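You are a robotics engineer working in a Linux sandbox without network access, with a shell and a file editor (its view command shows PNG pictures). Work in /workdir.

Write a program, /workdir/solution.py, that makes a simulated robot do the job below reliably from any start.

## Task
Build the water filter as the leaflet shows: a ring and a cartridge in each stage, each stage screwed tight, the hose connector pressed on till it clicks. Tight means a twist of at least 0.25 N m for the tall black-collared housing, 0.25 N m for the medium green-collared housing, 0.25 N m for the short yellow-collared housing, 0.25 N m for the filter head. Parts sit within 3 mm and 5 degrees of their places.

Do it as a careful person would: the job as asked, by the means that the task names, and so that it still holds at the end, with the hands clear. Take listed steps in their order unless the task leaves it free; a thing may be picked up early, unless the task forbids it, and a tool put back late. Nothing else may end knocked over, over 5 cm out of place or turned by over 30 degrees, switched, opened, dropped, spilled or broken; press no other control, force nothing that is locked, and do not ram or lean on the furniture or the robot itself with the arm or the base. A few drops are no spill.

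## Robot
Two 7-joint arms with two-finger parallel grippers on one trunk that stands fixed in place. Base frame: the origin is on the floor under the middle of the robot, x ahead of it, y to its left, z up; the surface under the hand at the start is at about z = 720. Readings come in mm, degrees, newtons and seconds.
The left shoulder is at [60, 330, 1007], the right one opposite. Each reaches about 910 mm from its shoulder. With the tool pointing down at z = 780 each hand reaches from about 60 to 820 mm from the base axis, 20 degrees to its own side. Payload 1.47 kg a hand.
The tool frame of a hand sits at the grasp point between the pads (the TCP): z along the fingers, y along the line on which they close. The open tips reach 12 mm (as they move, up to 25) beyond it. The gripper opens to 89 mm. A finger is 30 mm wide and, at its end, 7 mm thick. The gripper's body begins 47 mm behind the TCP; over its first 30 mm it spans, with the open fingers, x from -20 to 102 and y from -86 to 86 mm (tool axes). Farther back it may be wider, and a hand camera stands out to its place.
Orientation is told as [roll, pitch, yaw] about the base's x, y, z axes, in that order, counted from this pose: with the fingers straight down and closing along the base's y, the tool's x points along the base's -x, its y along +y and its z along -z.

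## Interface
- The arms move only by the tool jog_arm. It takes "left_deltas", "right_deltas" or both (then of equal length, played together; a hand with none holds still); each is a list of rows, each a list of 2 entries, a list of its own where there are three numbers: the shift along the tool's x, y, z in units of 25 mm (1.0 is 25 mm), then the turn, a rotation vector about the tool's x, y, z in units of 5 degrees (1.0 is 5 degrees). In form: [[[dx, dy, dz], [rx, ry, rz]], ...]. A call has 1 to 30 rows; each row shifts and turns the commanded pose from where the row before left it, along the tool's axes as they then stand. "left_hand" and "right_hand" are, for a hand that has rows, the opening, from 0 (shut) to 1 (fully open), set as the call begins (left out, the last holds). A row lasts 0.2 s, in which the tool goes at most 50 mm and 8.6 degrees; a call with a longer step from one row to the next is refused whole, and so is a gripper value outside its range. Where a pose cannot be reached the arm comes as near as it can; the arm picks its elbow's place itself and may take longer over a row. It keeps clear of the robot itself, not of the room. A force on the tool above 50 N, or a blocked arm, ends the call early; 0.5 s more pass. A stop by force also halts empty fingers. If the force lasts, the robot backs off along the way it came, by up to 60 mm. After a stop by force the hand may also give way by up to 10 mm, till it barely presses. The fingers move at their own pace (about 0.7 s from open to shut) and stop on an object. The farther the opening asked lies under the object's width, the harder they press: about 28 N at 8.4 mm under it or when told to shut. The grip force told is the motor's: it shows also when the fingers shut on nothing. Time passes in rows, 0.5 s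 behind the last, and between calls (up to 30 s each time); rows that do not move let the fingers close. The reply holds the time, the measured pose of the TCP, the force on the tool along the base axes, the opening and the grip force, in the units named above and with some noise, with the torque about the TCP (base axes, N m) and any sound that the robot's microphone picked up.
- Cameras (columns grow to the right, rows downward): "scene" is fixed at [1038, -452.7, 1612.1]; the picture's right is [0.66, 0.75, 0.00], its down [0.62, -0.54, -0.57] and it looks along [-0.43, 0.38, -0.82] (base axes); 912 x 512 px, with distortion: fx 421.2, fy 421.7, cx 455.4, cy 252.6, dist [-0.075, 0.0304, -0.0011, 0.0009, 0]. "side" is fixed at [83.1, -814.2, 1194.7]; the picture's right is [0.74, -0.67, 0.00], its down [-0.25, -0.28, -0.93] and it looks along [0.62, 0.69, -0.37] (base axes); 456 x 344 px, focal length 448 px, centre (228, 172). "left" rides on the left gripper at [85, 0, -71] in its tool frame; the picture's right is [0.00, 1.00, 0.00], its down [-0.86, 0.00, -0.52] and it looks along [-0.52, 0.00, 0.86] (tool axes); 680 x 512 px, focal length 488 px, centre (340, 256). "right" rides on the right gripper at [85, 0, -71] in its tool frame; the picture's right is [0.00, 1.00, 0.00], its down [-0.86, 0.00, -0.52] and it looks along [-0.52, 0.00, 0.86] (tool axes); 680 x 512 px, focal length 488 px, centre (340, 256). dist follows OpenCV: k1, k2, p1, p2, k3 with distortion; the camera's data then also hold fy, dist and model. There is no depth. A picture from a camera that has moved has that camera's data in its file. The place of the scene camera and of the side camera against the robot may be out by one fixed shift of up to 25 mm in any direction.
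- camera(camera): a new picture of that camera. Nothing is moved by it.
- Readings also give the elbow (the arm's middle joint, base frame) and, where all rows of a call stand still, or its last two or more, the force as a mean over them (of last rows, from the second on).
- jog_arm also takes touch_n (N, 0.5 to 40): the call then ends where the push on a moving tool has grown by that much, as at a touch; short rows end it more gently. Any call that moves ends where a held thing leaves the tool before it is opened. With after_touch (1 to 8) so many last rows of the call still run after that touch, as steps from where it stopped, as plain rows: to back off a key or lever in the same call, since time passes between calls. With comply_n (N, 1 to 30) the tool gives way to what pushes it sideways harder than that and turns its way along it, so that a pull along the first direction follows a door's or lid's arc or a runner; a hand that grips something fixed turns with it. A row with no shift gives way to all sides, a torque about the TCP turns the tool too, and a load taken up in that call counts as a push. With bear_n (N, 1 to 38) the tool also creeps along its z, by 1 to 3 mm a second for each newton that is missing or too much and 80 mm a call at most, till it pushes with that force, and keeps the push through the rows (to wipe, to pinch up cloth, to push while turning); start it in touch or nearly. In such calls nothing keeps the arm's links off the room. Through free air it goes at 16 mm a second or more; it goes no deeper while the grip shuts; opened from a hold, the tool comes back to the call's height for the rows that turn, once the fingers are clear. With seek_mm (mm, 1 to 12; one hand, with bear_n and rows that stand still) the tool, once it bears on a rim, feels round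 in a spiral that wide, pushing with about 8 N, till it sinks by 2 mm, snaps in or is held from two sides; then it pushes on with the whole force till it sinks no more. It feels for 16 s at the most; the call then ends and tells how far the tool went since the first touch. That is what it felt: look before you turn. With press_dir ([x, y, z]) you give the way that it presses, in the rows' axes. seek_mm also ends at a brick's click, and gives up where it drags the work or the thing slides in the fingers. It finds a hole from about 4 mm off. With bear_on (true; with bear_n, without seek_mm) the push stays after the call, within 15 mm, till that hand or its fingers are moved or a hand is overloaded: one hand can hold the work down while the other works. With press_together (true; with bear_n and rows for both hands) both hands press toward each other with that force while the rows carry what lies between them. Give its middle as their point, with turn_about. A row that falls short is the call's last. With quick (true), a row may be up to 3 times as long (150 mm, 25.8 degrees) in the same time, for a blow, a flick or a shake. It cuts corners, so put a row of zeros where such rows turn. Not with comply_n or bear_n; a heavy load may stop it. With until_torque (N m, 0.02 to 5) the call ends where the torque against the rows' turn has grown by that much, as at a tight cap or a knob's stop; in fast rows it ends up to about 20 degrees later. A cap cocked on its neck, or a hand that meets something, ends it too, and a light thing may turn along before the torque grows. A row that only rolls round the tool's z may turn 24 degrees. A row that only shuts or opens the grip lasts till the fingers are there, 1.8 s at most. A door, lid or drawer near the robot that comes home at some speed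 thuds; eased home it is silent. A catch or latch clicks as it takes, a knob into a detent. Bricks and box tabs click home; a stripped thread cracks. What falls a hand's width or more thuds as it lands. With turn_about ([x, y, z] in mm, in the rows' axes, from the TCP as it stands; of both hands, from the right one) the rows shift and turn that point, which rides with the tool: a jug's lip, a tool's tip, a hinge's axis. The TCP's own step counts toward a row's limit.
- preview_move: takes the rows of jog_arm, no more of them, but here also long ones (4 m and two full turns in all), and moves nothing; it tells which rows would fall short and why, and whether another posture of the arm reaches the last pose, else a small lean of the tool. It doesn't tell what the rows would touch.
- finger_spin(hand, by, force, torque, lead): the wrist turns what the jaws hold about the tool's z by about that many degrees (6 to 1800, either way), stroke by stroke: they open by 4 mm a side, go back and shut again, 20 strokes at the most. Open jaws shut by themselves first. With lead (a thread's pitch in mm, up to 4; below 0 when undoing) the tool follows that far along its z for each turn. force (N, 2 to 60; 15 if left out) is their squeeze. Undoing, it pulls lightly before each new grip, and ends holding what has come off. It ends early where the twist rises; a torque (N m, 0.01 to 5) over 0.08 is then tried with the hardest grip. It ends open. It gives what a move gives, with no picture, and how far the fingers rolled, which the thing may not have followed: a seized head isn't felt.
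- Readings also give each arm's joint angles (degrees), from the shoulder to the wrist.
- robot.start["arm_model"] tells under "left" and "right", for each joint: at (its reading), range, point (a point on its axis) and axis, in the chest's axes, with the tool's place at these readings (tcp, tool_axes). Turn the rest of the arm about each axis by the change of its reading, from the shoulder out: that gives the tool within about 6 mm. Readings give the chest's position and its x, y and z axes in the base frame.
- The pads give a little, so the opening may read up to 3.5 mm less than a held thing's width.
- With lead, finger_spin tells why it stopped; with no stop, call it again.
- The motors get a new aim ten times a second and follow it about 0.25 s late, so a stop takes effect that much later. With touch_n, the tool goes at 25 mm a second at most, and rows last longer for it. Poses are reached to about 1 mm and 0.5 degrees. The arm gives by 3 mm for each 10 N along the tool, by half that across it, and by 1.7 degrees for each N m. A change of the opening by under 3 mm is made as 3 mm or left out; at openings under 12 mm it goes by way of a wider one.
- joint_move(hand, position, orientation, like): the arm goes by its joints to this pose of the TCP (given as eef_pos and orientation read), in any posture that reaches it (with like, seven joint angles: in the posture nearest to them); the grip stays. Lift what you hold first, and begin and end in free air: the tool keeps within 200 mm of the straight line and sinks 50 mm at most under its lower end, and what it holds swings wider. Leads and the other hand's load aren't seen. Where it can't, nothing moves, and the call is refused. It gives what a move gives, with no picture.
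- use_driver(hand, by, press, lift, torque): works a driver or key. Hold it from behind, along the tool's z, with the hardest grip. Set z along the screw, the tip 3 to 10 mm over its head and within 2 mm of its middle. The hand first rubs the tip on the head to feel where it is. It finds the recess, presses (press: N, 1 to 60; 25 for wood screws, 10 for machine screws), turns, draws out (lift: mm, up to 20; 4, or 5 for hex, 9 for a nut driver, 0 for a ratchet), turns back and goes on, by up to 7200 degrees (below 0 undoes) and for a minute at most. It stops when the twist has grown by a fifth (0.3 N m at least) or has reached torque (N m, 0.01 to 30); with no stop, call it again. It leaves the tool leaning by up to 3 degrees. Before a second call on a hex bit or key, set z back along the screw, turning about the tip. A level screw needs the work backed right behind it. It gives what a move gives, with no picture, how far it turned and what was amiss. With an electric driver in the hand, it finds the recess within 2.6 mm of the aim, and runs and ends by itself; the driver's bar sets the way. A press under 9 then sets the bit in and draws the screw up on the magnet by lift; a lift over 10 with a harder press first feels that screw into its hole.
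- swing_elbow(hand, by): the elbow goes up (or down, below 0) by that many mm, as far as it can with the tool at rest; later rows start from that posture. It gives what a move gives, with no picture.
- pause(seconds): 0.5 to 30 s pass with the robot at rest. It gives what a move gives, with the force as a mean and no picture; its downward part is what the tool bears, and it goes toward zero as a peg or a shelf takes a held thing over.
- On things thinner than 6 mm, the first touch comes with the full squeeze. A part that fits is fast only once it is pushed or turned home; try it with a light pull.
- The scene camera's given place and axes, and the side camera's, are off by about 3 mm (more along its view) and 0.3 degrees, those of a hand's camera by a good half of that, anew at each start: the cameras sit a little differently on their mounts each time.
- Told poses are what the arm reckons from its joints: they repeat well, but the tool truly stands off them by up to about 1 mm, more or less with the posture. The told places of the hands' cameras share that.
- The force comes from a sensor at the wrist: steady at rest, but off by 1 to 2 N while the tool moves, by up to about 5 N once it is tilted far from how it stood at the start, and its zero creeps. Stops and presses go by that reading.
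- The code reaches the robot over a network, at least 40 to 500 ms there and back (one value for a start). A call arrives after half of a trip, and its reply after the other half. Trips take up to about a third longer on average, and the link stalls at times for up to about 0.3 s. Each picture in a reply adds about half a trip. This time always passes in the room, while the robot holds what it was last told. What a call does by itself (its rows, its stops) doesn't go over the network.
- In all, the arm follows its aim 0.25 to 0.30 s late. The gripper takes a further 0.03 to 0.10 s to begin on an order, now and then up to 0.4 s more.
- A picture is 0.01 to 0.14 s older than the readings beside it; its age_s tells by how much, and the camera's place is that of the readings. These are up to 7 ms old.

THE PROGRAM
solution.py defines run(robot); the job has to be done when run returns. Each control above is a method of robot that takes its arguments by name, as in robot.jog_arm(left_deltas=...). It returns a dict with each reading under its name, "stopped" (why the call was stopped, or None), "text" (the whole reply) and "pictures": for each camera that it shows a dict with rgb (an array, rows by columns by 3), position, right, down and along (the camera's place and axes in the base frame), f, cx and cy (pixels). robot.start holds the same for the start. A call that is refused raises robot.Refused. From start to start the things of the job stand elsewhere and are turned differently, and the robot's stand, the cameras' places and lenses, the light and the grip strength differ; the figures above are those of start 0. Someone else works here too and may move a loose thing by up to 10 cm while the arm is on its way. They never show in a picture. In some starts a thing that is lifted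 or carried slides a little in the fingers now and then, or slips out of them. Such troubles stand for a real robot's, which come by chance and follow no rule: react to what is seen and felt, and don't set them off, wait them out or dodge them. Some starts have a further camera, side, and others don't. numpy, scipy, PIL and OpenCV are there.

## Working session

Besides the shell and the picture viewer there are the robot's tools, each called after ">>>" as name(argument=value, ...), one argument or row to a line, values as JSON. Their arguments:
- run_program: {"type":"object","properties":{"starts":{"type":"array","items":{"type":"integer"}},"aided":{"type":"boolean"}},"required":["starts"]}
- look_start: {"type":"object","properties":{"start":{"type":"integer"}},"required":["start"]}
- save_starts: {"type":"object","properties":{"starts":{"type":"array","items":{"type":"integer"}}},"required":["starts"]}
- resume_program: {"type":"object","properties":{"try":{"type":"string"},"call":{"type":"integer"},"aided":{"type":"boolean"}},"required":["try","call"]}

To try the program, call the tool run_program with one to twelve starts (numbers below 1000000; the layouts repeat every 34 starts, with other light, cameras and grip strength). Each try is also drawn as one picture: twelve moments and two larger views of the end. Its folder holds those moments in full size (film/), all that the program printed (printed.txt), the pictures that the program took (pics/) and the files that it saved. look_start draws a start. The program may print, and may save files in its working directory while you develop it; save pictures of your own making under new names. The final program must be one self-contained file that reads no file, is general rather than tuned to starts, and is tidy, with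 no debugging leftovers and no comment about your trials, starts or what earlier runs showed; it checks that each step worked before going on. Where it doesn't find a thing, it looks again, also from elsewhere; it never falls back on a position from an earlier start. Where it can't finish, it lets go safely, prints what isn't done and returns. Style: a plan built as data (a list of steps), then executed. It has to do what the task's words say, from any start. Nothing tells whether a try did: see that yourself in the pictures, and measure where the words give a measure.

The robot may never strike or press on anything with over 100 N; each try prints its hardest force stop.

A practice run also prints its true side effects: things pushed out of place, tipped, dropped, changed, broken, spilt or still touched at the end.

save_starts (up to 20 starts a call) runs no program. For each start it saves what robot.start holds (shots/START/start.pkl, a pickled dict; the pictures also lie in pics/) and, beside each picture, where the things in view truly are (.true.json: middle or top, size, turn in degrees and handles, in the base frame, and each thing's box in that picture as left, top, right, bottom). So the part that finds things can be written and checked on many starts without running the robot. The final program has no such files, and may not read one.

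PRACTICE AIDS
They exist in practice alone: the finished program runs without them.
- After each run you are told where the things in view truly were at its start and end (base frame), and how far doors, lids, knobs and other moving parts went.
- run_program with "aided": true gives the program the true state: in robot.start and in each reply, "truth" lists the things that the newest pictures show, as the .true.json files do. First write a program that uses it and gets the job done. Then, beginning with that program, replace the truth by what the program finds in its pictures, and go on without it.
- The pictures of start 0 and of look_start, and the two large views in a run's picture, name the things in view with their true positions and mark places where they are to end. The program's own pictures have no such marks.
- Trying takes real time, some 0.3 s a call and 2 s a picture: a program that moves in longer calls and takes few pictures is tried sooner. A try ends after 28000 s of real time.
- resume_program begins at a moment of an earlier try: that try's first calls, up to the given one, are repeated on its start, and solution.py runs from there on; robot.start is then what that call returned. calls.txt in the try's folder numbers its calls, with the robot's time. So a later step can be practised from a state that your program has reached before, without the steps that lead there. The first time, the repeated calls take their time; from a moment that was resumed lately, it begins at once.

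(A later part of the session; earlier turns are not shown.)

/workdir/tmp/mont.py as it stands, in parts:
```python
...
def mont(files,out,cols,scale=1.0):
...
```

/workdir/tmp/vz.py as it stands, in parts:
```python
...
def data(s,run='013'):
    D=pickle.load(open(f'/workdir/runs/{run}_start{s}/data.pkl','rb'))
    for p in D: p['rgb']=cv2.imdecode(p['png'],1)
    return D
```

View /workdir/tmp/m0.png

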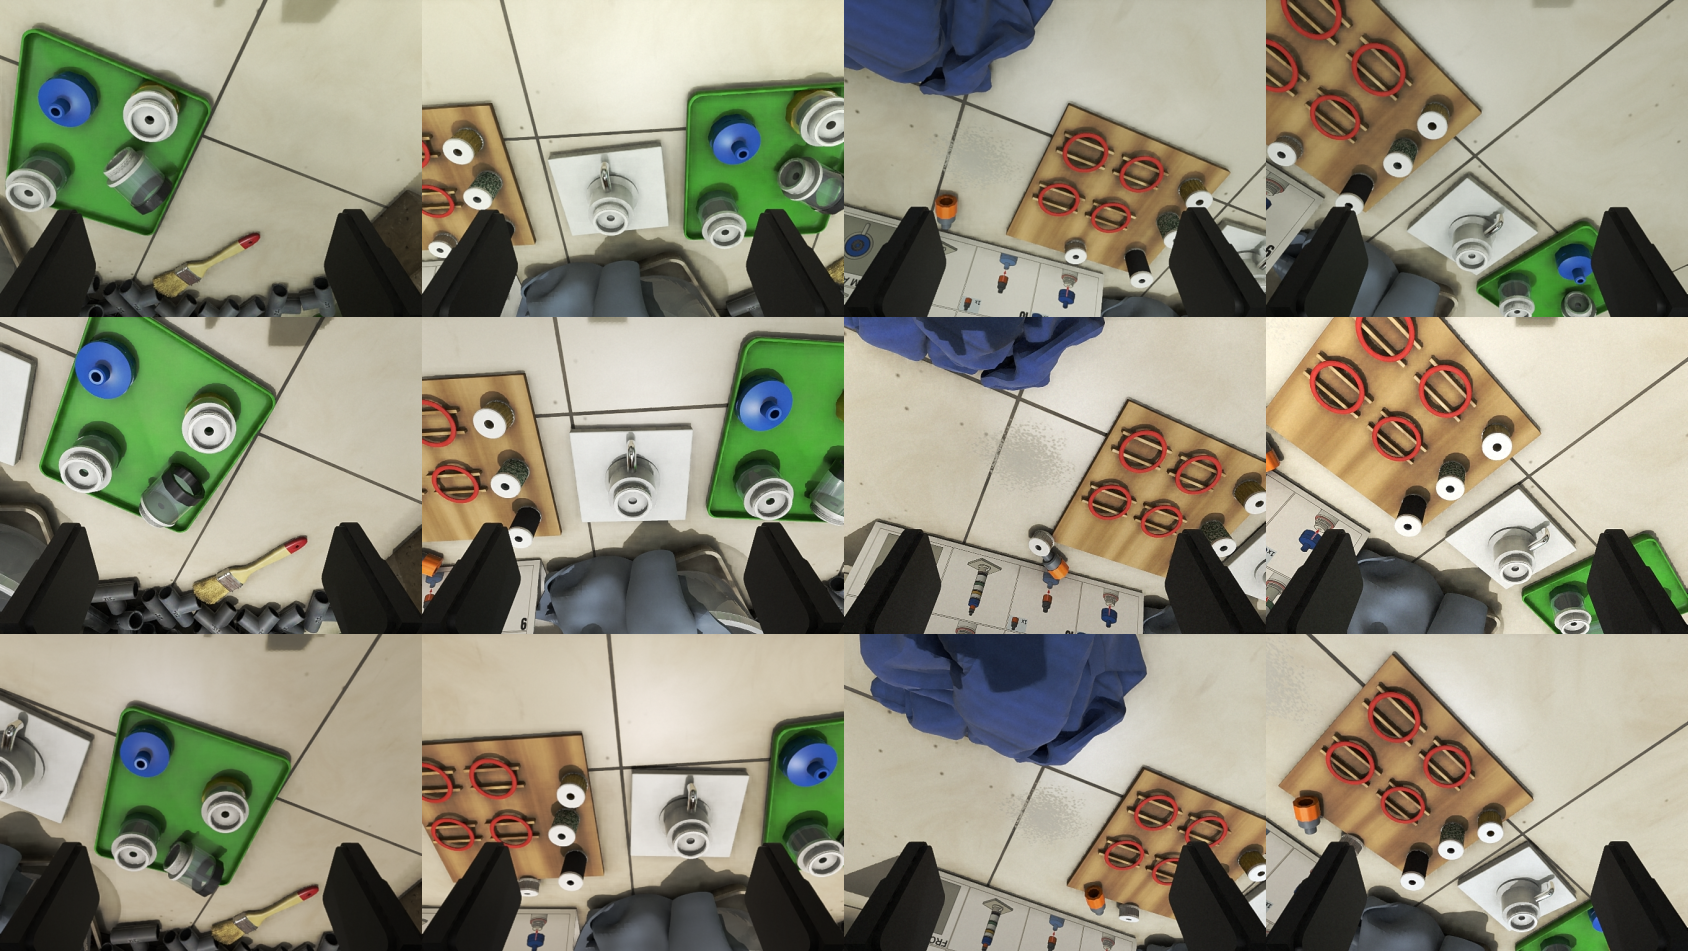

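View /workdir/tmp/m.png

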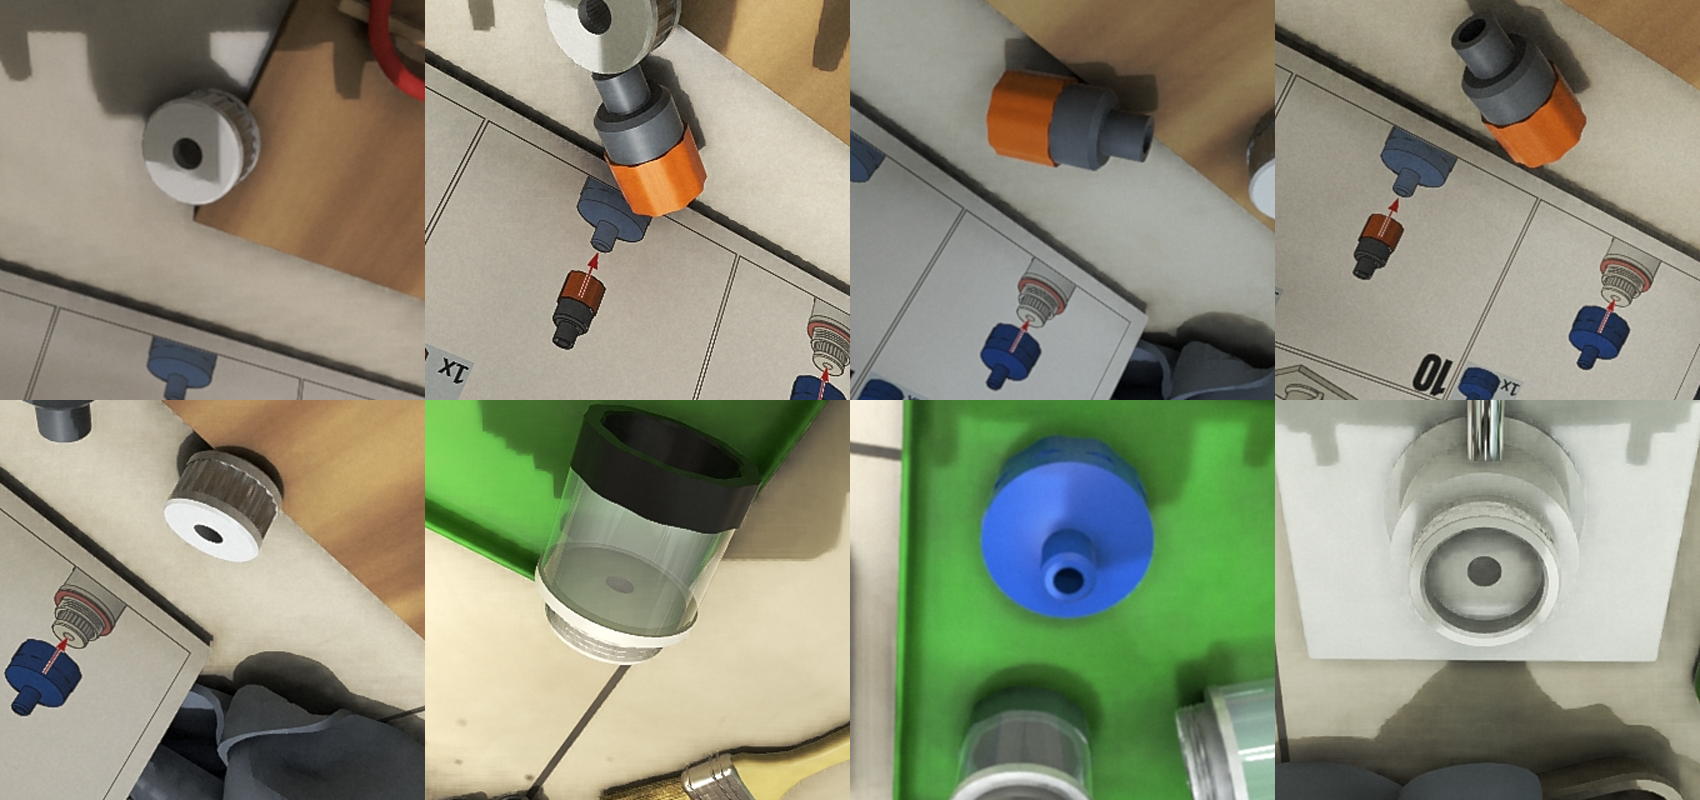

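```bash
cd /workdir; ls; ls dev tmp runs | head -150
```

```text
dev
pics
runs
shots
solution.py
start0
tmp
housing wall is a 12-gon (52.8 flats, 54.5 corners). torque readings chatter +-0.3 near seat -> average many. seat stiffens over ~10deg (1080..1089deg from engagement); .75Nm no crack; foot slips ~.35-.6Nm unless pressed
wall grip (flats or corners) chatters and can kick; NECK grip (42.4) + pressing down 8mm(12N) is quiet (sd .01)
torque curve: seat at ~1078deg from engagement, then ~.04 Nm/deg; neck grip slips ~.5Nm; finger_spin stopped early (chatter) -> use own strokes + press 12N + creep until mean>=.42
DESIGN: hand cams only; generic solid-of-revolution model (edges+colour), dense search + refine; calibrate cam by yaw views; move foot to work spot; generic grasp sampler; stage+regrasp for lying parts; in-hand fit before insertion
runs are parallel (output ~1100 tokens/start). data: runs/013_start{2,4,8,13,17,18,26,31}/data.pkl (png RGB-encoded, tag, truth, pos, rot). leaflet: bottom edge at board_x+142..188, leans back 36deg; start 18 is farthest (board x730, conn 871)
dev:
a_base.py
d_arm.py
dbg.py
e1.py
e2.py
e3.py
e4.py
e5.py
e6.py
lib0.py

runs:
003_start0
004_start32
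005_start32
006_start32
007_start16
008_start16
009_start16
010_start16
011_start16
012_start16
013_start13
013_start17
013_start18
013_start2
013_start26
013_start31
013_start4
013_start8

tmp:
a.py
m.png
m0.png
mont.py
sum.py
sum2.py
vz.py
```

```bash
cd /workdir; cat dev/a_base.py dev/d_arm.py dev/dbg.py; cat tmp/vz.py tmp/mont.py
```

```text
"""Builds the water filter of the leaflet with two arms and their hand cameras.

Lengths are in mm, angles in degrees, forces in N and torques in N m.
"""
from dataclasses import dataclass, field, replace

import cv2
import numpy as np
from scipy.ndimage import map_coordinates, maximum_filter
from scipy.spatial.transform import Rotation

# ---------------------------------------------------------------- geometry

UP = np.array([0.0, 0.0, 1.0])
FINGERS_DOWN = np.diag([-1.0, 1.0, -1.0])
TABLE = 720.0


class Trouble(Exception):
    """A step did not work out."""


def unit(v):
    v = np.asarray(v, float)
    return v / np.maximum(np.linalg.norm(v, axis=-1, keepdims=True), 1e-9)


def length(v):
    return float(np.linalg.norm(v))


def turn(axis, degrees):
    return Rotation.from_rotvec(unit(axis) * degrees, degrees=True).as_matrix()


def rotvec(matrix):
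    return Rotation.from_matrix(matrix).as_rotvec(degrees=True)


def angle(a, b):
    return float(np.degrees(np.arccos(np.clip(unit(a) @ unit(b), -1, 1))))


def across(axis):
    """Two unit vectors at right angles to the axis and to each other."""
    u = unit(np.cross([0.0, 1.0, 0.0] if abs(axis[2]) > 0.7 else UP, axis))
    return u, np.cross(axis, u)


def swing(a, b):
    """The shortest rotation that takes direction a to direction b."""
    axis = np.cross(a, b)
    return turn(axis if length(axis) > 1e-6 else across(a)[0], angle(a, b))


def heading(degrees):
    return np.array([np.cos(np.radians(degrees)), np.sin(np.radians(degrees)), 0.0])


def bearing(v):
    return float(np.degrees(np.arctan2(v[1], v[0])))


def at_height(point, z):
    return np.array([point[0], point[1], z], float)


def downward(yaw):
    """Tool axes with the fingers straight down; the camera looks toward heading(yaw)."""
    return turn(UP, yaw) @ FINGERS_DOWN


# -------------------------------------------------------------------- arms

FULL_OPENING = 89.0
STILL = [[0.0, 0.0, 0.0], [0.0, 0.0, 0.0]]


def tip_reach(opening):
    """How far the finger tips stand beyond the TCP at this opening."""
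    return float(np.sqrt(55.0 ** 2 - ((opening - 18.0) / 2) ** 2) - 30.0)


class Link:
    """The robot, with its latest readings."""

    def __init__(self, robot):
        self.robot = robot
        self.readings = robot.start

    def call(self, control, **arguments):
        try:
            self.readings = getattr(self.robot, control)(**arguments)
        except self.robot.Refused as refusal:
            raise Trouble(f"{control} was refused: {refusal}") from refusal
        return self.readings


class Chain:
    """Kinematics of one arm, for choosing poses that it can reach."""

    def __init__(self, start, side):
        model = start["arm_model"][side]
        origin, axes = np.array(start["chest position"]), np.array(start["chest axes"])
        self.zero = np.array(model["at"], float)
        self.low, self.high = np.array(model["range"], float).T
        self.points = np.array(model["point"]) @ axes + origin
        self.axes = unit(np.array(model["axis"]) @ axes)
        self.tcp = np.array(model["tcp"]) @ axes + origin
        self.tool = (np.array(model["tool_axes"]) @ axes).T
        self.shoulder = self.points[0]

    def forward(self, joints):
        """The tool's place and axes, and their change per radian of each joint."""
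        steps = Rotation.from_rotvec(self.axes * (joints - self.zero)[:, None], degrees=True)
        rot, shift, points, axes = np.eye(3), np.zeros(3), [], []
        for step, point, axis in zip(steps.as_matrix(), self.points, self.axes):
            points.append(rot @ point + shift)
            axes.append(rot @ axis)
            rot = rot @ step
            shift = points[-1] - rot @ point
        tcp = rot @ self.tcp + shift
        return tcp, rot @ self.tool, np.hstack([np.cross(axes, tcp - points) / 300, axes]).T

    def follow(self, joints, pos, rot):
        """Joint angles near the given ones for a pose, the last one unwrapped; or None."""
        joints = np.array(joints, float)
        low, high = self.low[:6] + [5, 5, 5, 30, 5, 5], self.high[:6] - 5
        for _ in range(40):
            tcp, tool, jacobian = self.forward(joints)
            error = np.r_[(pos - tcp) / 300, np.radians(rotvec(rot @ tool.T))]
            if length(error) < 0.003:
                return joints
            step = np.degrees(jacobian.T @ np.linalg.solve(
                jacobian @ jacobian.T + 1e-3 * np.eye(6), error))
            joints += step * min(1.0, 20 / np.abs(step).max())
            joints[:6] = np.clip(joints[:6], low, high)
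        return None

    def posture(self, pos, rot):
        """Joint angles for a pose with the elbow up and room at the wrist; or None."""
        outward = bearing(pos - 247 * rot[:, 2] - self.shoulder)
        joints = np.array([outward * np.sign(self.axes[0, 2]), 20, 0, 100, 0, 60, 0], float)
        tool = self.forward(joints)[1]
        joints = self.follow(joints, pos, swing(tool[:, 2], rot[:, 2]) @ tool)
        if joints is None:
            return None
        joints[6] += self.roll_sign * rotvec(self.forward(joints)[1].T @ rot)[2]
        joints[6] = (joints[6] + 180) % 360 - 180
        return joints if abs(joints[6]) < self.high[6] - 8 else None

    @property
    def roll_sign(self):
        return np.sign(self.axes[6] @ self.tool[:, 2])


class Arm:
    """One arm: its readings and its moves."""

    def __init__(self, link, side):
        self.link, self.side = link, side
        self.chain = Chain(link.robot.start, side)
        self.camera_error = np.zeros(6)
        self.aim = self.pos, self.rot

    def read(self, name):
        return np.array(self.link.readings[f"{self.side}_{name}"], float)

    @property
    def pos(self):
        return self.read("eef_pos")

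    @property
    def rot(self):
        told = Rotation.from_euler("xyz", self.read("orientation"), degrees=True)
        return told.as_matrix() @ FINGERS_DOWN

    @property
    def opening(self):
        return float(self.read("width"))

    def outward(self, point):
        """The bearing of a point from the shoulder."""
        return bearing(point - self.chain.shoulder)

    def jog(self, rows, opening=None, **options):
        if opening is not None:
            options[f"{self.side}_hand"] = float(np.clip(opening / FULL_OPENING, 0, 1))
        reply = self.link.call("jog_arm", **{f"{self.side}_deltas": rows}, **options)
        if reply["stopped"] or "bear_n" in options or "out of reach" in reply["text"]:
            self.aim = self.pos, self.rot
            return reply
        pos, rot = self.aim
        for shift, twist in np.array(rows):
            pos, rot = pos + 25 * rot @ shift, rot @ turn(twist, 5 * length(twist))
        self.aim = pos, rot
        return reply

    def grip(self, opening):
        self.jog([STILL] * 3, opening)

    def line(self, pos, rot, step, spin):
        """Poses along a straight line, rolling the way round that the wrist has room for."""
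        pos0, rot0 = self.aim
        lean = rotvec(swing(rot0[:, 2], rot[:, 2]))
        roll = rotvec((turn(lean, length(lean)) @ rot0).T @ rot)[2]

        def poses(count):
            return [(pos0 + (pos - pos0) * t, turn(lean, length(lean) * t) @ rot0 @ turn(UP, roll * t))
                    for t in np.linspace(0, 1, count + 1)]

        if abs(roll) + length(lean) > 10:
            joints = self.read("joint angles")
            for pose in poses(6):
                reached = self.chain.follow(joints, *pose)
                joints = joints if reached is None else reached
            if abs(joints[6]) > 185:
                roll -= 360 * np.sign(joints[6]) * self.chain.roll_sign
        turning = np.hypot(roll, length(lean))
        return poses(int(np.ceil(max(length(pos - pos0) / step, turning / spin, 1))))

    def shift(self, pos, rot=None, step=35.0, spin=8.0, opening=None, touch=None):
        """Moves the commanded pose straight to a pose. Returns whether a touch ended that."""
        poses = self.line(pos, self.aim[1] if rot is None else rot, step, spin)
        rows = [[(r0.T @ (p1 - p0) / 25).tolist(), (rotvec(r0.T @ r1) / 5).tolist()]
                for (p0, r0), (p1, r1) in zip(poses, poses[1:])]
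        options = {"touch_n": touch} if touch else {}
        for first in range(0, len(rows), 28):
            stopped = self.jog(rows[first:first + 28] + [STILL] * 2, opening, **options)["stopped"]
            if stopped and touch:
                return True
            if stopped:
                raise Trouble(f"the {self.side} arm was stopped: {stopped}")
        return False

    def move(self, pos, rot=None, within=3.0, **options):
        """Goes through free air to a pose, to within so many mm and degrees."""
        rot = self.aim[1] if rot is None else rot
        for _ in range(3):
            self.shift(pos, rot, **options)
            miss = max(length(self.pos - pos), length(rotvec(self.rot.T @ rot)))
            if miss < within:
                return
            self.aim = self.pos, self.rot
        if miss > 3.0:
            raise Trouble(f"the {self.side} arm fell short of {np.round(pos)}")

    def settle(self, pos, rot=None, **options):
        self.move(pos, rot, within=0.4, **options)

    def repose(self, pos, rot):
        """Goes to a pose by the joints, ending with the elbow up."""
        joints = self.chain.posture(pos, rot)
        if joints is None:
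            raise Trouble(f"the {self.side} arm cannot reach {np.round(pos)}")
        told = Rotation.from_matrix(rot @ FINGERS_DOWN).as_euler("xyz", degrees=True)
        self.link.call("joint_move", hand=self.side, position=pos.tolist(),
                       orientation=told.tolist(), like=joints.tolist())
        self.aim = pos, rot


import pickle
np.set_printoptions(precision=2,suppress=True,linewidth=200)
def tr(r,name): return [t for t in r.get('truth') or [] if name in t['name']]
def snap(a,name,*names):
    r=a.link.robot.camera(camera=a.side); p=r['pictures'][a.side]
    for n in names:
        for t in tr(r,n): print('   TRUE',name,t['name'][:12],t['centre'],t.get('yaw'),t.get('tilt'),t.get('foot_top_z'))
    return r
def show(a,tag=''):
    r=a.link.readings; h=a.side
    x={k:v for k,v in r.items() if k not in('text','pictures','truth','chest position','chest axes','time_s') and not k.startswith(('left_','right_','stopped in')) and 'allow' not in k and v is not None}
    print(tag,r['time_s'],r[h+'_eef_pos'],r[h+'_orientation'],'F',r[h+'_contact_force'],'T',r[h+'_ft_torque'],'w',r[h+'_width'],r[h+'_finger_force'],'J3,7',r[h+'_joint angles'][2],r[h+'_joint angles'][6],str(x)[:160] if x else '')
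import numpy as np, cv2, pickle, json, sys
sys.path.insert(0,'/workdir/tmp')
from mont import mont
def load(f):
    if f.endswith('.pkl'): return pickle.load(open(f,'rb'))[0]
    p=json.load(open(f[:-4]+'.json')); p={k:(np.array(v) if isinstance(v,list) else v) for k,v in p.items()}
    p['rgb']=cv2.imread(f)[:,:,::-1].copy(); return p
def proj(p,X):
    d=np.asarray(X,float)-p['position']
    z=d@p['along']
    return np.stack([p['cx']+p['f']*(d@p['right'])/z,p['cy']+p['f']*(d@p['down'])/z],-1)
def circ(c,a,r,n=72):
    a=np.array(a,float); a/=np.linalg.norm(a)
    u=np.cross(a,[0,1,0.01]); u/=np.linalg.norm(u); v=np.cross(a,u)
    t=np.linspace(0,2*np.pi,n,endpoint=False)
    return np.array(c)+r*(np.outer(np.cos(t),u)+np.outer(np.sin(t),v))
def crop(p,box,s,curves=(),grid=True):
    x0,y0,x1,y1=box
    im=cv2.resize(p['rgb'][y0:y1,x0:x1,::-1].copy(),None,fx=s,fy=s,interpolation=cv2.INTER_CUBIC)
    for C in curves:
        for u,v in proj(p,C):
            cv2.circle(im,(int((u-x0)*s),int((v-y0)*s)),1,(255,0,255),-1)
    if grid:
        for x in range((x0+19)//20*20,x1,20):
            cv2.line(im,(int((x-x0)*s),0),(int((x-x0)*s),8),(0,0,255)); cv2.putText(im,str(x),(int((x-x0)*s)-10,20),0,.4,(0,0,255))
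        for y in range((y0+19)//20*20,y1,20):
            cv2.line(im,(0,int((y-y0)*s)),(8,int((y-y0)*s)),(0,0,255)); cv2.putText(im,str(y),(10,int((y-y0)*s)+4),0,.4,(0,0,255))
    return im
def data(s,run='013'):
    D=pickle.load(open(f'/workdir/runs/{run}_start{s}/data.pkl','rb'))
    for p in D: p['rgb']=cv2.imdecode(p['png'],1)
    return D
import cv2,sys,numpy as np
def mont(files,out,cols,scale=1.0):
    ims=[cv2.imread(f) if isinstance(f,str) else f for f in files]
    ims=[cv2.resize(i,None,fx=scale,fy=scale,interpolation=cv2.INTER_AREA if scale<1 else cv2.INTER_CUBIC) for i in ims]
    h=max(i.shape[0] for i in ims); w=max(i.shape[1] for i in ims)
    rows=(len(ims)+cols-1)//cols
    M=np.zeros((rows*h,cols*w,3),np.uint8)
    for k,i in enumerate(ims):
        M[k//cols*h:k//cols*h+i.shape[0],k%cols*w:k%cols*w+i.shape[1]]=i
    cv2.imwrite(out,M)
if __name__=='__main__':
    mont(sys.argv[4:],sys.argv[1],int(sys.argv[2]),float(sys.argv[3]))
```

```bash
cd /workdir; cat dev/e6.py; cat dev/e5.py; cat dev/lib0.py
```

```text
def run(robot):
    link=Link(robot); S=robot.start; L=Arm(link,'left'); R=Arm(link,'right')
    A=np.array; data=[]; things={}
    def pic(a,tag):
        r=robot.camera(camera=a.side); p=dict(r['pictures'][a.side])
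        p['png']=cv2.imencode('.png',p.pop('rgb'))[1]; p.update(tag=tag,side=a.side,pos=a.pos,rot=a.rot,opening=a.opening,truth=r['truth'])
        for t in r['truth']: things[(t['name'],tuple(np.round(A(t['centre'])/20)))]=t
        data.append(p)
    for t in S['truth']: things[(t['name'],tuple(np.round(A(t['centre'])/20)))]=t
    home={L:A([380,400,1000.]),R:A([380,-400,1000.])}
    for a in (L,R): a.repose(home[a],downward(a.outward(home[a])+40))
    for a,ys in((L,(360,120)),(R,(-300,-80))):
        for y in ys:
            p=A([540,y,980.]); a.move(p,downward(a.outward(p)+20 if a is L else max(a.outward(p)+20,15))); a.grip(89); pic(a,'survey')
        a.move(home[a],downward(a.outward(home[a])+40))
    todo=[t for t in things.values() if any(k in t['name'] for k in('housing','head','foot','connector',' cartridge','ring')) and 'tray' not in t['name']]
    seen=0
    for a in (L,R):
        for t in todo:
            if (a is L)!=any(k in t['name'] for k in('housing','head','foot')): continue
            if 'ring' in t['name']:
                seen+=1
                if seen not in(1,4): continue
            c=A(t['centre']); top=at_height(c,t['foot_top_z'][1])
            for off in (25,80):
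                o=a.outward(c); side=np.cross(heading(o),UP)
                for lean in (0,10,20,30,40):
                    T=turn(side,lean); rot=T@downward(o+off); pos=top+T@(UP*75)
                    pos[2]=max(pos[2],835)
                    if a.chain.posture(pos+heading(o)*15,rot) is not None: break
                try:
                    a.move(pos,rot); a.grip(89); pic(a,t['name'])
                except Trouble as e: print(e)
        a.move(a.pos+[-60,0,60]); a.move(home[a],downward(a.outward(home[a])+40))
    pickle.dump(data,open('data.pkl','wb'))
    print([(t['name'],t['centre'],t.get('size'),t.get('yaw'),t.get('tilt')) for t in things.values() if any(k in t['name'] for k in ('leaf','grey cl','basin','bowl'))])
def run(robot):
    link=Link(robot); S=robot.start
    L=Arm(link,'left')
    def sh(t,n=2,pic=False):
        r=link.readings; T=[r['left_ft_torque']]
        for i in range(n):
            r=link.call('pause',seconds=0.5); T.append(r['left_ft_torque'])
        T=np.array(T); s=robot.camera(camera='left') if pic else {}
        print(t,r['left_orientation'],'z',r['left_eef_pos'][2],'w',r['left_width'],'F',r['left_mean force'],'T',T.mean(0),'sd',T.std(0),[(x['yaw']) for x in tr(s,'tall')+tr(s,'foot')])
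    def roll(d,**k):
        r=L.jog([[[0,0,0],[0,0,np.sign(d)*1/5]]]*abs(d)+[STILL]*2,**k)
        x=set(r)-set(S)
        if x: print({k:r[k] for k in x})
    L.jog([[[0,0,0],[0,0,-300/14/5]]]*14); L.move(at_height(L.pos,831+tip_reach(42)),step=5); L.grip(0)
    sh('neck',3)
    r=L.jog([[[0,0,10/180/25],[0,0,10/5]]]*30,until_torque=0.1); sh('run',3,True)
    L.jog([[[0,0,1/25],[0,0,0]]]*10); sh('down10',2,True)
    for k in range(12):
        roll(2); sh('creep',1,k%2)
    for k in range(10):
        roll(-2); sh('back',1,k%2)
    L.jog([[[0,0,-1/25],[0,0,0]]]*10); sh('up',2,True)
    print(' '*2500)
import numpy as np, cv2, pickle, json
from scipy.spatial.transform import Rotation as Rot
DOWN=np.diag([-1.,1.,-1.])
def rpy(r=0,p=0,y=0): return Rot.from_euler('xyz',[r,p,y],degrees=True).as_matrix()@DOWN
class B:
    def __init__(s,robot): s.r=robot; s.last=robot.start; s.n=0
    def call(s,name,**k):
        s.last=getattr(s.r,name)(**k); return s.last
    def pose(s,h): return np.array(s.last[h+'_eef_pos'],float), rpy(*s.last[h+'_orientation'])
    def rows(s,h,p,R,v=40,w=8):
        p0,R0=s.pose(h)
        if R is None: R=R0
        p=np.array(p,float)
        rv=Rot.from_matrix(R0.T@R).as_rotvec(degrees=True)
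        n=int(max(1,np.ceil(np.linalg.norm(p-p0)/v),np.ceil(np.linalg.norm(rv)/w)))
        out=[]
        for i in range(n):
            Ri=R0@Rot.from_rotvec(rv*i/n,degrees=True).as_matrix()
            out.append([list(map(float,Ri.T@(p-p0)/n/25)),list(map(float,rv/n/5))])
        return out
    def go(s,h,p,R=None,v=40,w=8,grip=None,**k):
        rows=s.rows(h,p,R,v,w)
        if grip is not None: k[h+'_hand']=grip/89.
        for i in range(0,len(rows),30):
            r=s.call('jog_arm',**{h+'_deltas':rows[i:i+30]},**k)
            if r['stopped']: break
        return r
    def snap(s,cam,name):
        r=s.r.camera(camera=cam); p=r['pictures'][cam]
        pickle.dump((p,r.get('truth')),open(name+'.pkl','wb'))
        return r
    def show(s,h,tag=''):
        r=s.last; print(tag,r['time_s'],r[h+'_eef_pos'],r[h+'_orientation'],'F',r[h+'_contact_force'],'T',r[h+'_ft_torque'],'w',r[h+'_width'],r[h+'_finger_force'],r[h+'_joint angles'],r['stopped'])
def tip(w): return 12+np.sqrt(55**2-((w-18)/2)**2)-42.04
Z=[[0,0,0],[0,0,0]]
def grip(b,h,w,n=3): return b.call('jog_arm',**{h+'_deltas':[Z]*n,h+'_hand':w/89.})
def tr(r,name): return [t for t in r['truth'] if name in t['name']]
def ptr(r,*names):
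    for n in names:
        for t in tr(r,n): print('   TRUE',t['name'],t['centre'],t.get('yaw'),t.get('tilt'),t.get('foot_top_z'))
def extra(r):
    print('   X',{k:v for k,v in r.items() if k not in('text','pictures','truth','chest position','chest axes') and not k.startswith(('left_','right_'))})
```

View /workdir/start0/pics/000_scene.png

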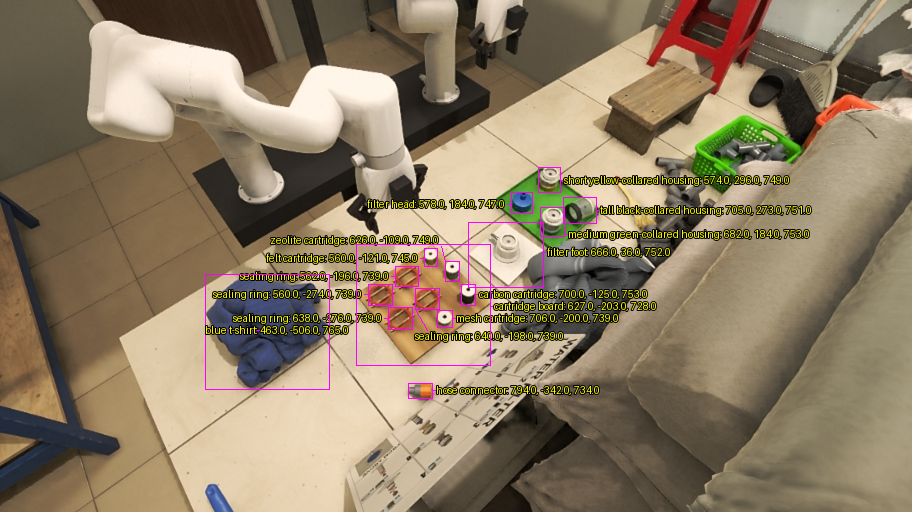

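```bash
cd /workdir; cat > tmp/a.py <<'E'
from vz import *
for s in (2,13):
    D=data(s)
    print(s,[(i,p['tag'][:14]) for i,p in enumerate(D)])
    mont([p['rgb'][:,:,::-1].copy() for p in D[:4]],f'tmp/m{s}.png',2,1.0)
print(json.dumps(D[0]['truth'],indent=None)[:3000])
print({k:v for k,v in D[0].items() if k not in('png','rgb','truth')})
E
PYTHONPATH=tmp python3 tmp/a.py
```

```text
Traceback (most recent call last):
  File "/workdir/tmp/a.py", line 1, in <module>
    from vz import *
  File "/workdir/tmp/vz.py", line 1, in <module>
    import numpy as np, cv2, pickle, json, sys
ModuleNotFoundError: No module named 'cv2'
```

```bash
cd /workdir; echo $PYTHONPATH; python3 tmp/a.py
```

```text
2 [(0, 'survey'), (1, 'survey'), (2, 'survey'), (3, 'survey'), (4, 'filter foot'), (5, 'filter foot'), (6, 'tall black-col'), (7, 'tall black-col'), (8, 'medium green-c'), (9, 'medium green-c'), (10, 'short yellow-c'), (11, 'short yellow-c'), (12, 'filter head'), (13, 'filter head'), (14, 'sealing ring'), (15, 'sealing ring'), (16, 'carbon cartrid'), (17, 'carbon cartrid'), (18, 'zeolite cartri'), (19, 'zeolite cartri'), (20, 'felt cartridge'), (21, 'felt cartridge'), (22, 'sealing ring'), (23, 'sealing ring'), (24, 'mesh cartridge'), (25, 'mesh cartridge'), (26, 'hose connector'), (27, 'hose connector')]
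13 [(0, 'survey'), (1, 'survey'), (2, 'survey'), (3, 'survey'), (4, 'filter foot'), (5, 'filter foot'), (6, 'tall black-col'), (7, 'tall black-col'), (8, 'medium green-c'), (9, 'medium green-c'), (10, 'short yellow-c'), (11, 'short yellow-c'), (12, 'filter head'), (13, 'filter head'), (14, 'sealing ring'), (15, 'sealing ring'), (16, 'carbon cartrid'), (17, 'carbon cartrid'), (18, 'zeolite cartri'), (19, 'zeolite cartri'), (20, 'felt cartridge'), (21, 'felt cartridge'), (22, 'sealing ring'), (23, 'sealing ring'), (24, 'mesh cartridge'), (25, 'mesh cartridge'), (26, 'hose connector'), (27, 'hose connector')]
[{"name": "filter foot", "centre": [696.0, 122.0, 752.0], "size": [140.0, 130.0, 65.0], "yaw": -100.0, "tilt": 0, "foot_top_z": [720.0, 785.0]}, {"name": "sealing ring", "centre": [610.0, -93.0, 739.0], "size": [55.0, 55.0, 4.0], "yaw": -91.0, "tilt": 0, "foot_top_z": [737.0, 740.0]}, {"name": "carbon cartridge", "centre": [747.0, -20.0, 753.0], "size": [32.0, 32.0, 48.0], "yaw": -91.0, "tilt": 0, "foot_top_z": [729.0, 776.0]}, {"name": "sealing ring", "centre": [609.0, -171.0, 739.0], "size": [55.0, 55.0, 4.0], "yaw": -91.0, "tilt": 0, "foot_top_z": [737.0, 740.0]}, {"name": "zeolite cartridge", "centre": [677.0, -19.0, 749.0], "size": [32.0, 32.0, 40.0], "yaw": -91.0, "tilt": 0, "foot_top_z": [729.0, 768.0]}, {"name": "sealing ring", "centre": [688.0, -94.0, 739.0], "size": [55.0, 55.0, 4.0], "yaw": -91.0, "tilt": 0, "foot_top_z": [737.0, 740.0]}, {"name": "felt cartridge", "centre": [607.0, -18.0, 745.0], "size": [32.0, 32.0, 32.0], "yaw": -91.0, "tilt": 0, "foot_top_z": [729.0, 760.0]}, {"name": "sealing ring", "centre": [687.0, -172.0, 739.0], "size": [55.0, 55.0, 4.0], "yaw": -91.0, "tilt": 0, "foot_top_z": [737.0, 740.0]}, {"name": "mesh cartridge", "centre": [763.0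, -225.0, 735.0], "size": [32.0, 32.0, 20.0], "yaw": -143.0, "tilt": 25, "foot_top_z": [717.0, 753.0]}, {"name": "tall black-collared housing", "centre": [751.0, 400.0, 751.0], "size": [55.0, 55.0, 67.0], "yaw": 137.0, "tilt": 90, "foot_top_z": [724.0, 779.0]}, {"name": "medium green-collared housing", "centre": [709.0, 269.0, 753.0], "size": [55.0, 55.0, 59.0], "yaw": 10.0, "tilt": 0, "foot_top_z": [724.0, 783.0]}, {"name": "short yellow-collared housing", "centre": [611.0, 362.0, 749.0], "size": [55.0, 55.0, 51.0], "yaw": -57.0, "tilt": 0, "foot_top_z": [724.0, 775.0]}, {"name": "filter head", "centre": [628.0, 284.0, 747.0], "size": [55.0, 55.0, 46.0], "yaw": -90.0, "tilt": 0, "foot_top_z": [724.0, 770.0]}, {"name": "hose connector", "centre": [750.0, -123.0, 743.0], "size": [28.0, 28.0, 46.0], "yaw": -171.0, "tilt": 90, "foot_top_z": [729.0, 757.0]}, {"name": "blue t-shirt", "centre": [513.0, -406.0, 765.0], "corners": [[594.0, -311.0, 725.0], [468.0, -288.0, 730.0], [426.0, -491.0, 788.0], [608.0, -509.0, 735.0]], "top_z": 861.0, "own_corners": [[613.0, -450.0, 722.0], [580.0, -431.0, 721.0], [610.0, -366.0, 750.0], [610.0, -381.0, 724.0]], "lies_open": 0.12, "neck": [455.0, -384.0, 798.0]}, {"name": "green housing tray", "centre": [680.0, 330.0, 728.0], "size": [200.0, 220.0, 16.0], "yaw": -90.0, "tilt": 0, "foot_top_z": [720.0, 736.0]}]
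{'position': array([ 461.5,  326.6, 1049.7]), 'right': array([-4.004e-01,  9.163e-01,  9.000e-04]), 'down': array([0.7852, 0.3426, 0.5159]), 'along': array([ 0.4725,  0.2073, -0.8566]), 'f': 488.5, 'cx': 340.0, 'cy': 256.0, 'age_s': 0.039, 'tag': 'survey', 'side': 'left', 'pos': array([539.9, 360.4, 979.6]), 'rot': array([[-9.15661199e-01, -4.01949954e-01, -8.96598607e-04],
       [-4.01947164e-01,  9.15659974e-01, -2.29966169e-03],
       [ 1.74532837e-03, -1.74532571e-03, -9.99996954e-01]]), 'opening': 88.8}
```

View /workdir/tmp/m2.png

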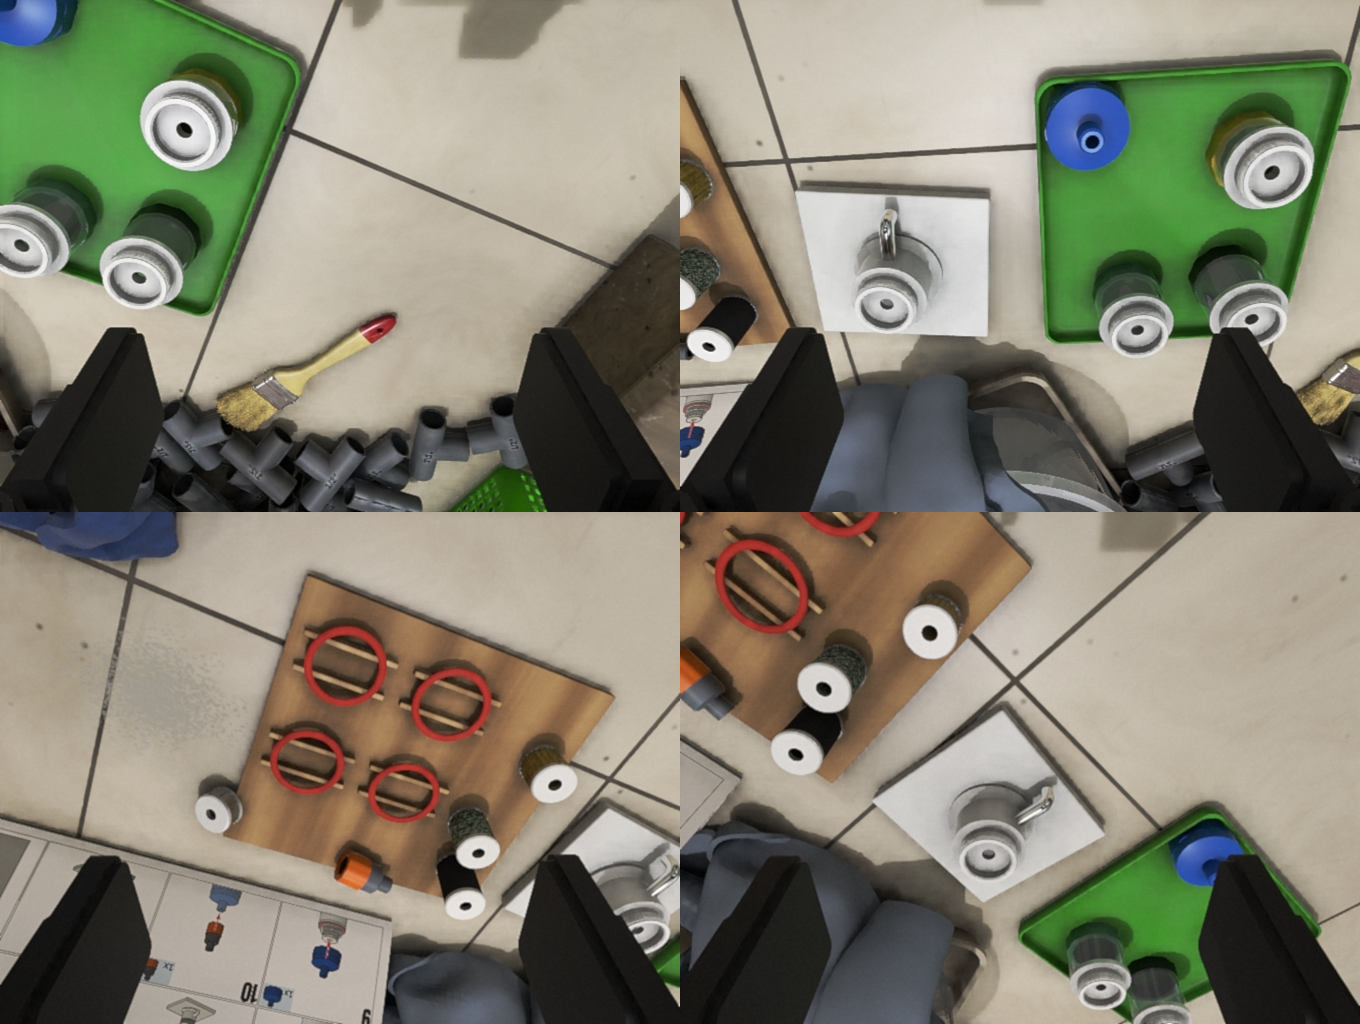

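```bash
cd /workdir; cat > tmp/a.py <<'E'
from vz import *
D=data(2)
mont([D[i]['rgb'][:,:,::-1].copy() for i in (4,6,8,12,14,16,20,24,26)],f'tmp/m.png',3,0.9)
E
python3 tmp/a.py
```

```text
(no output)
```

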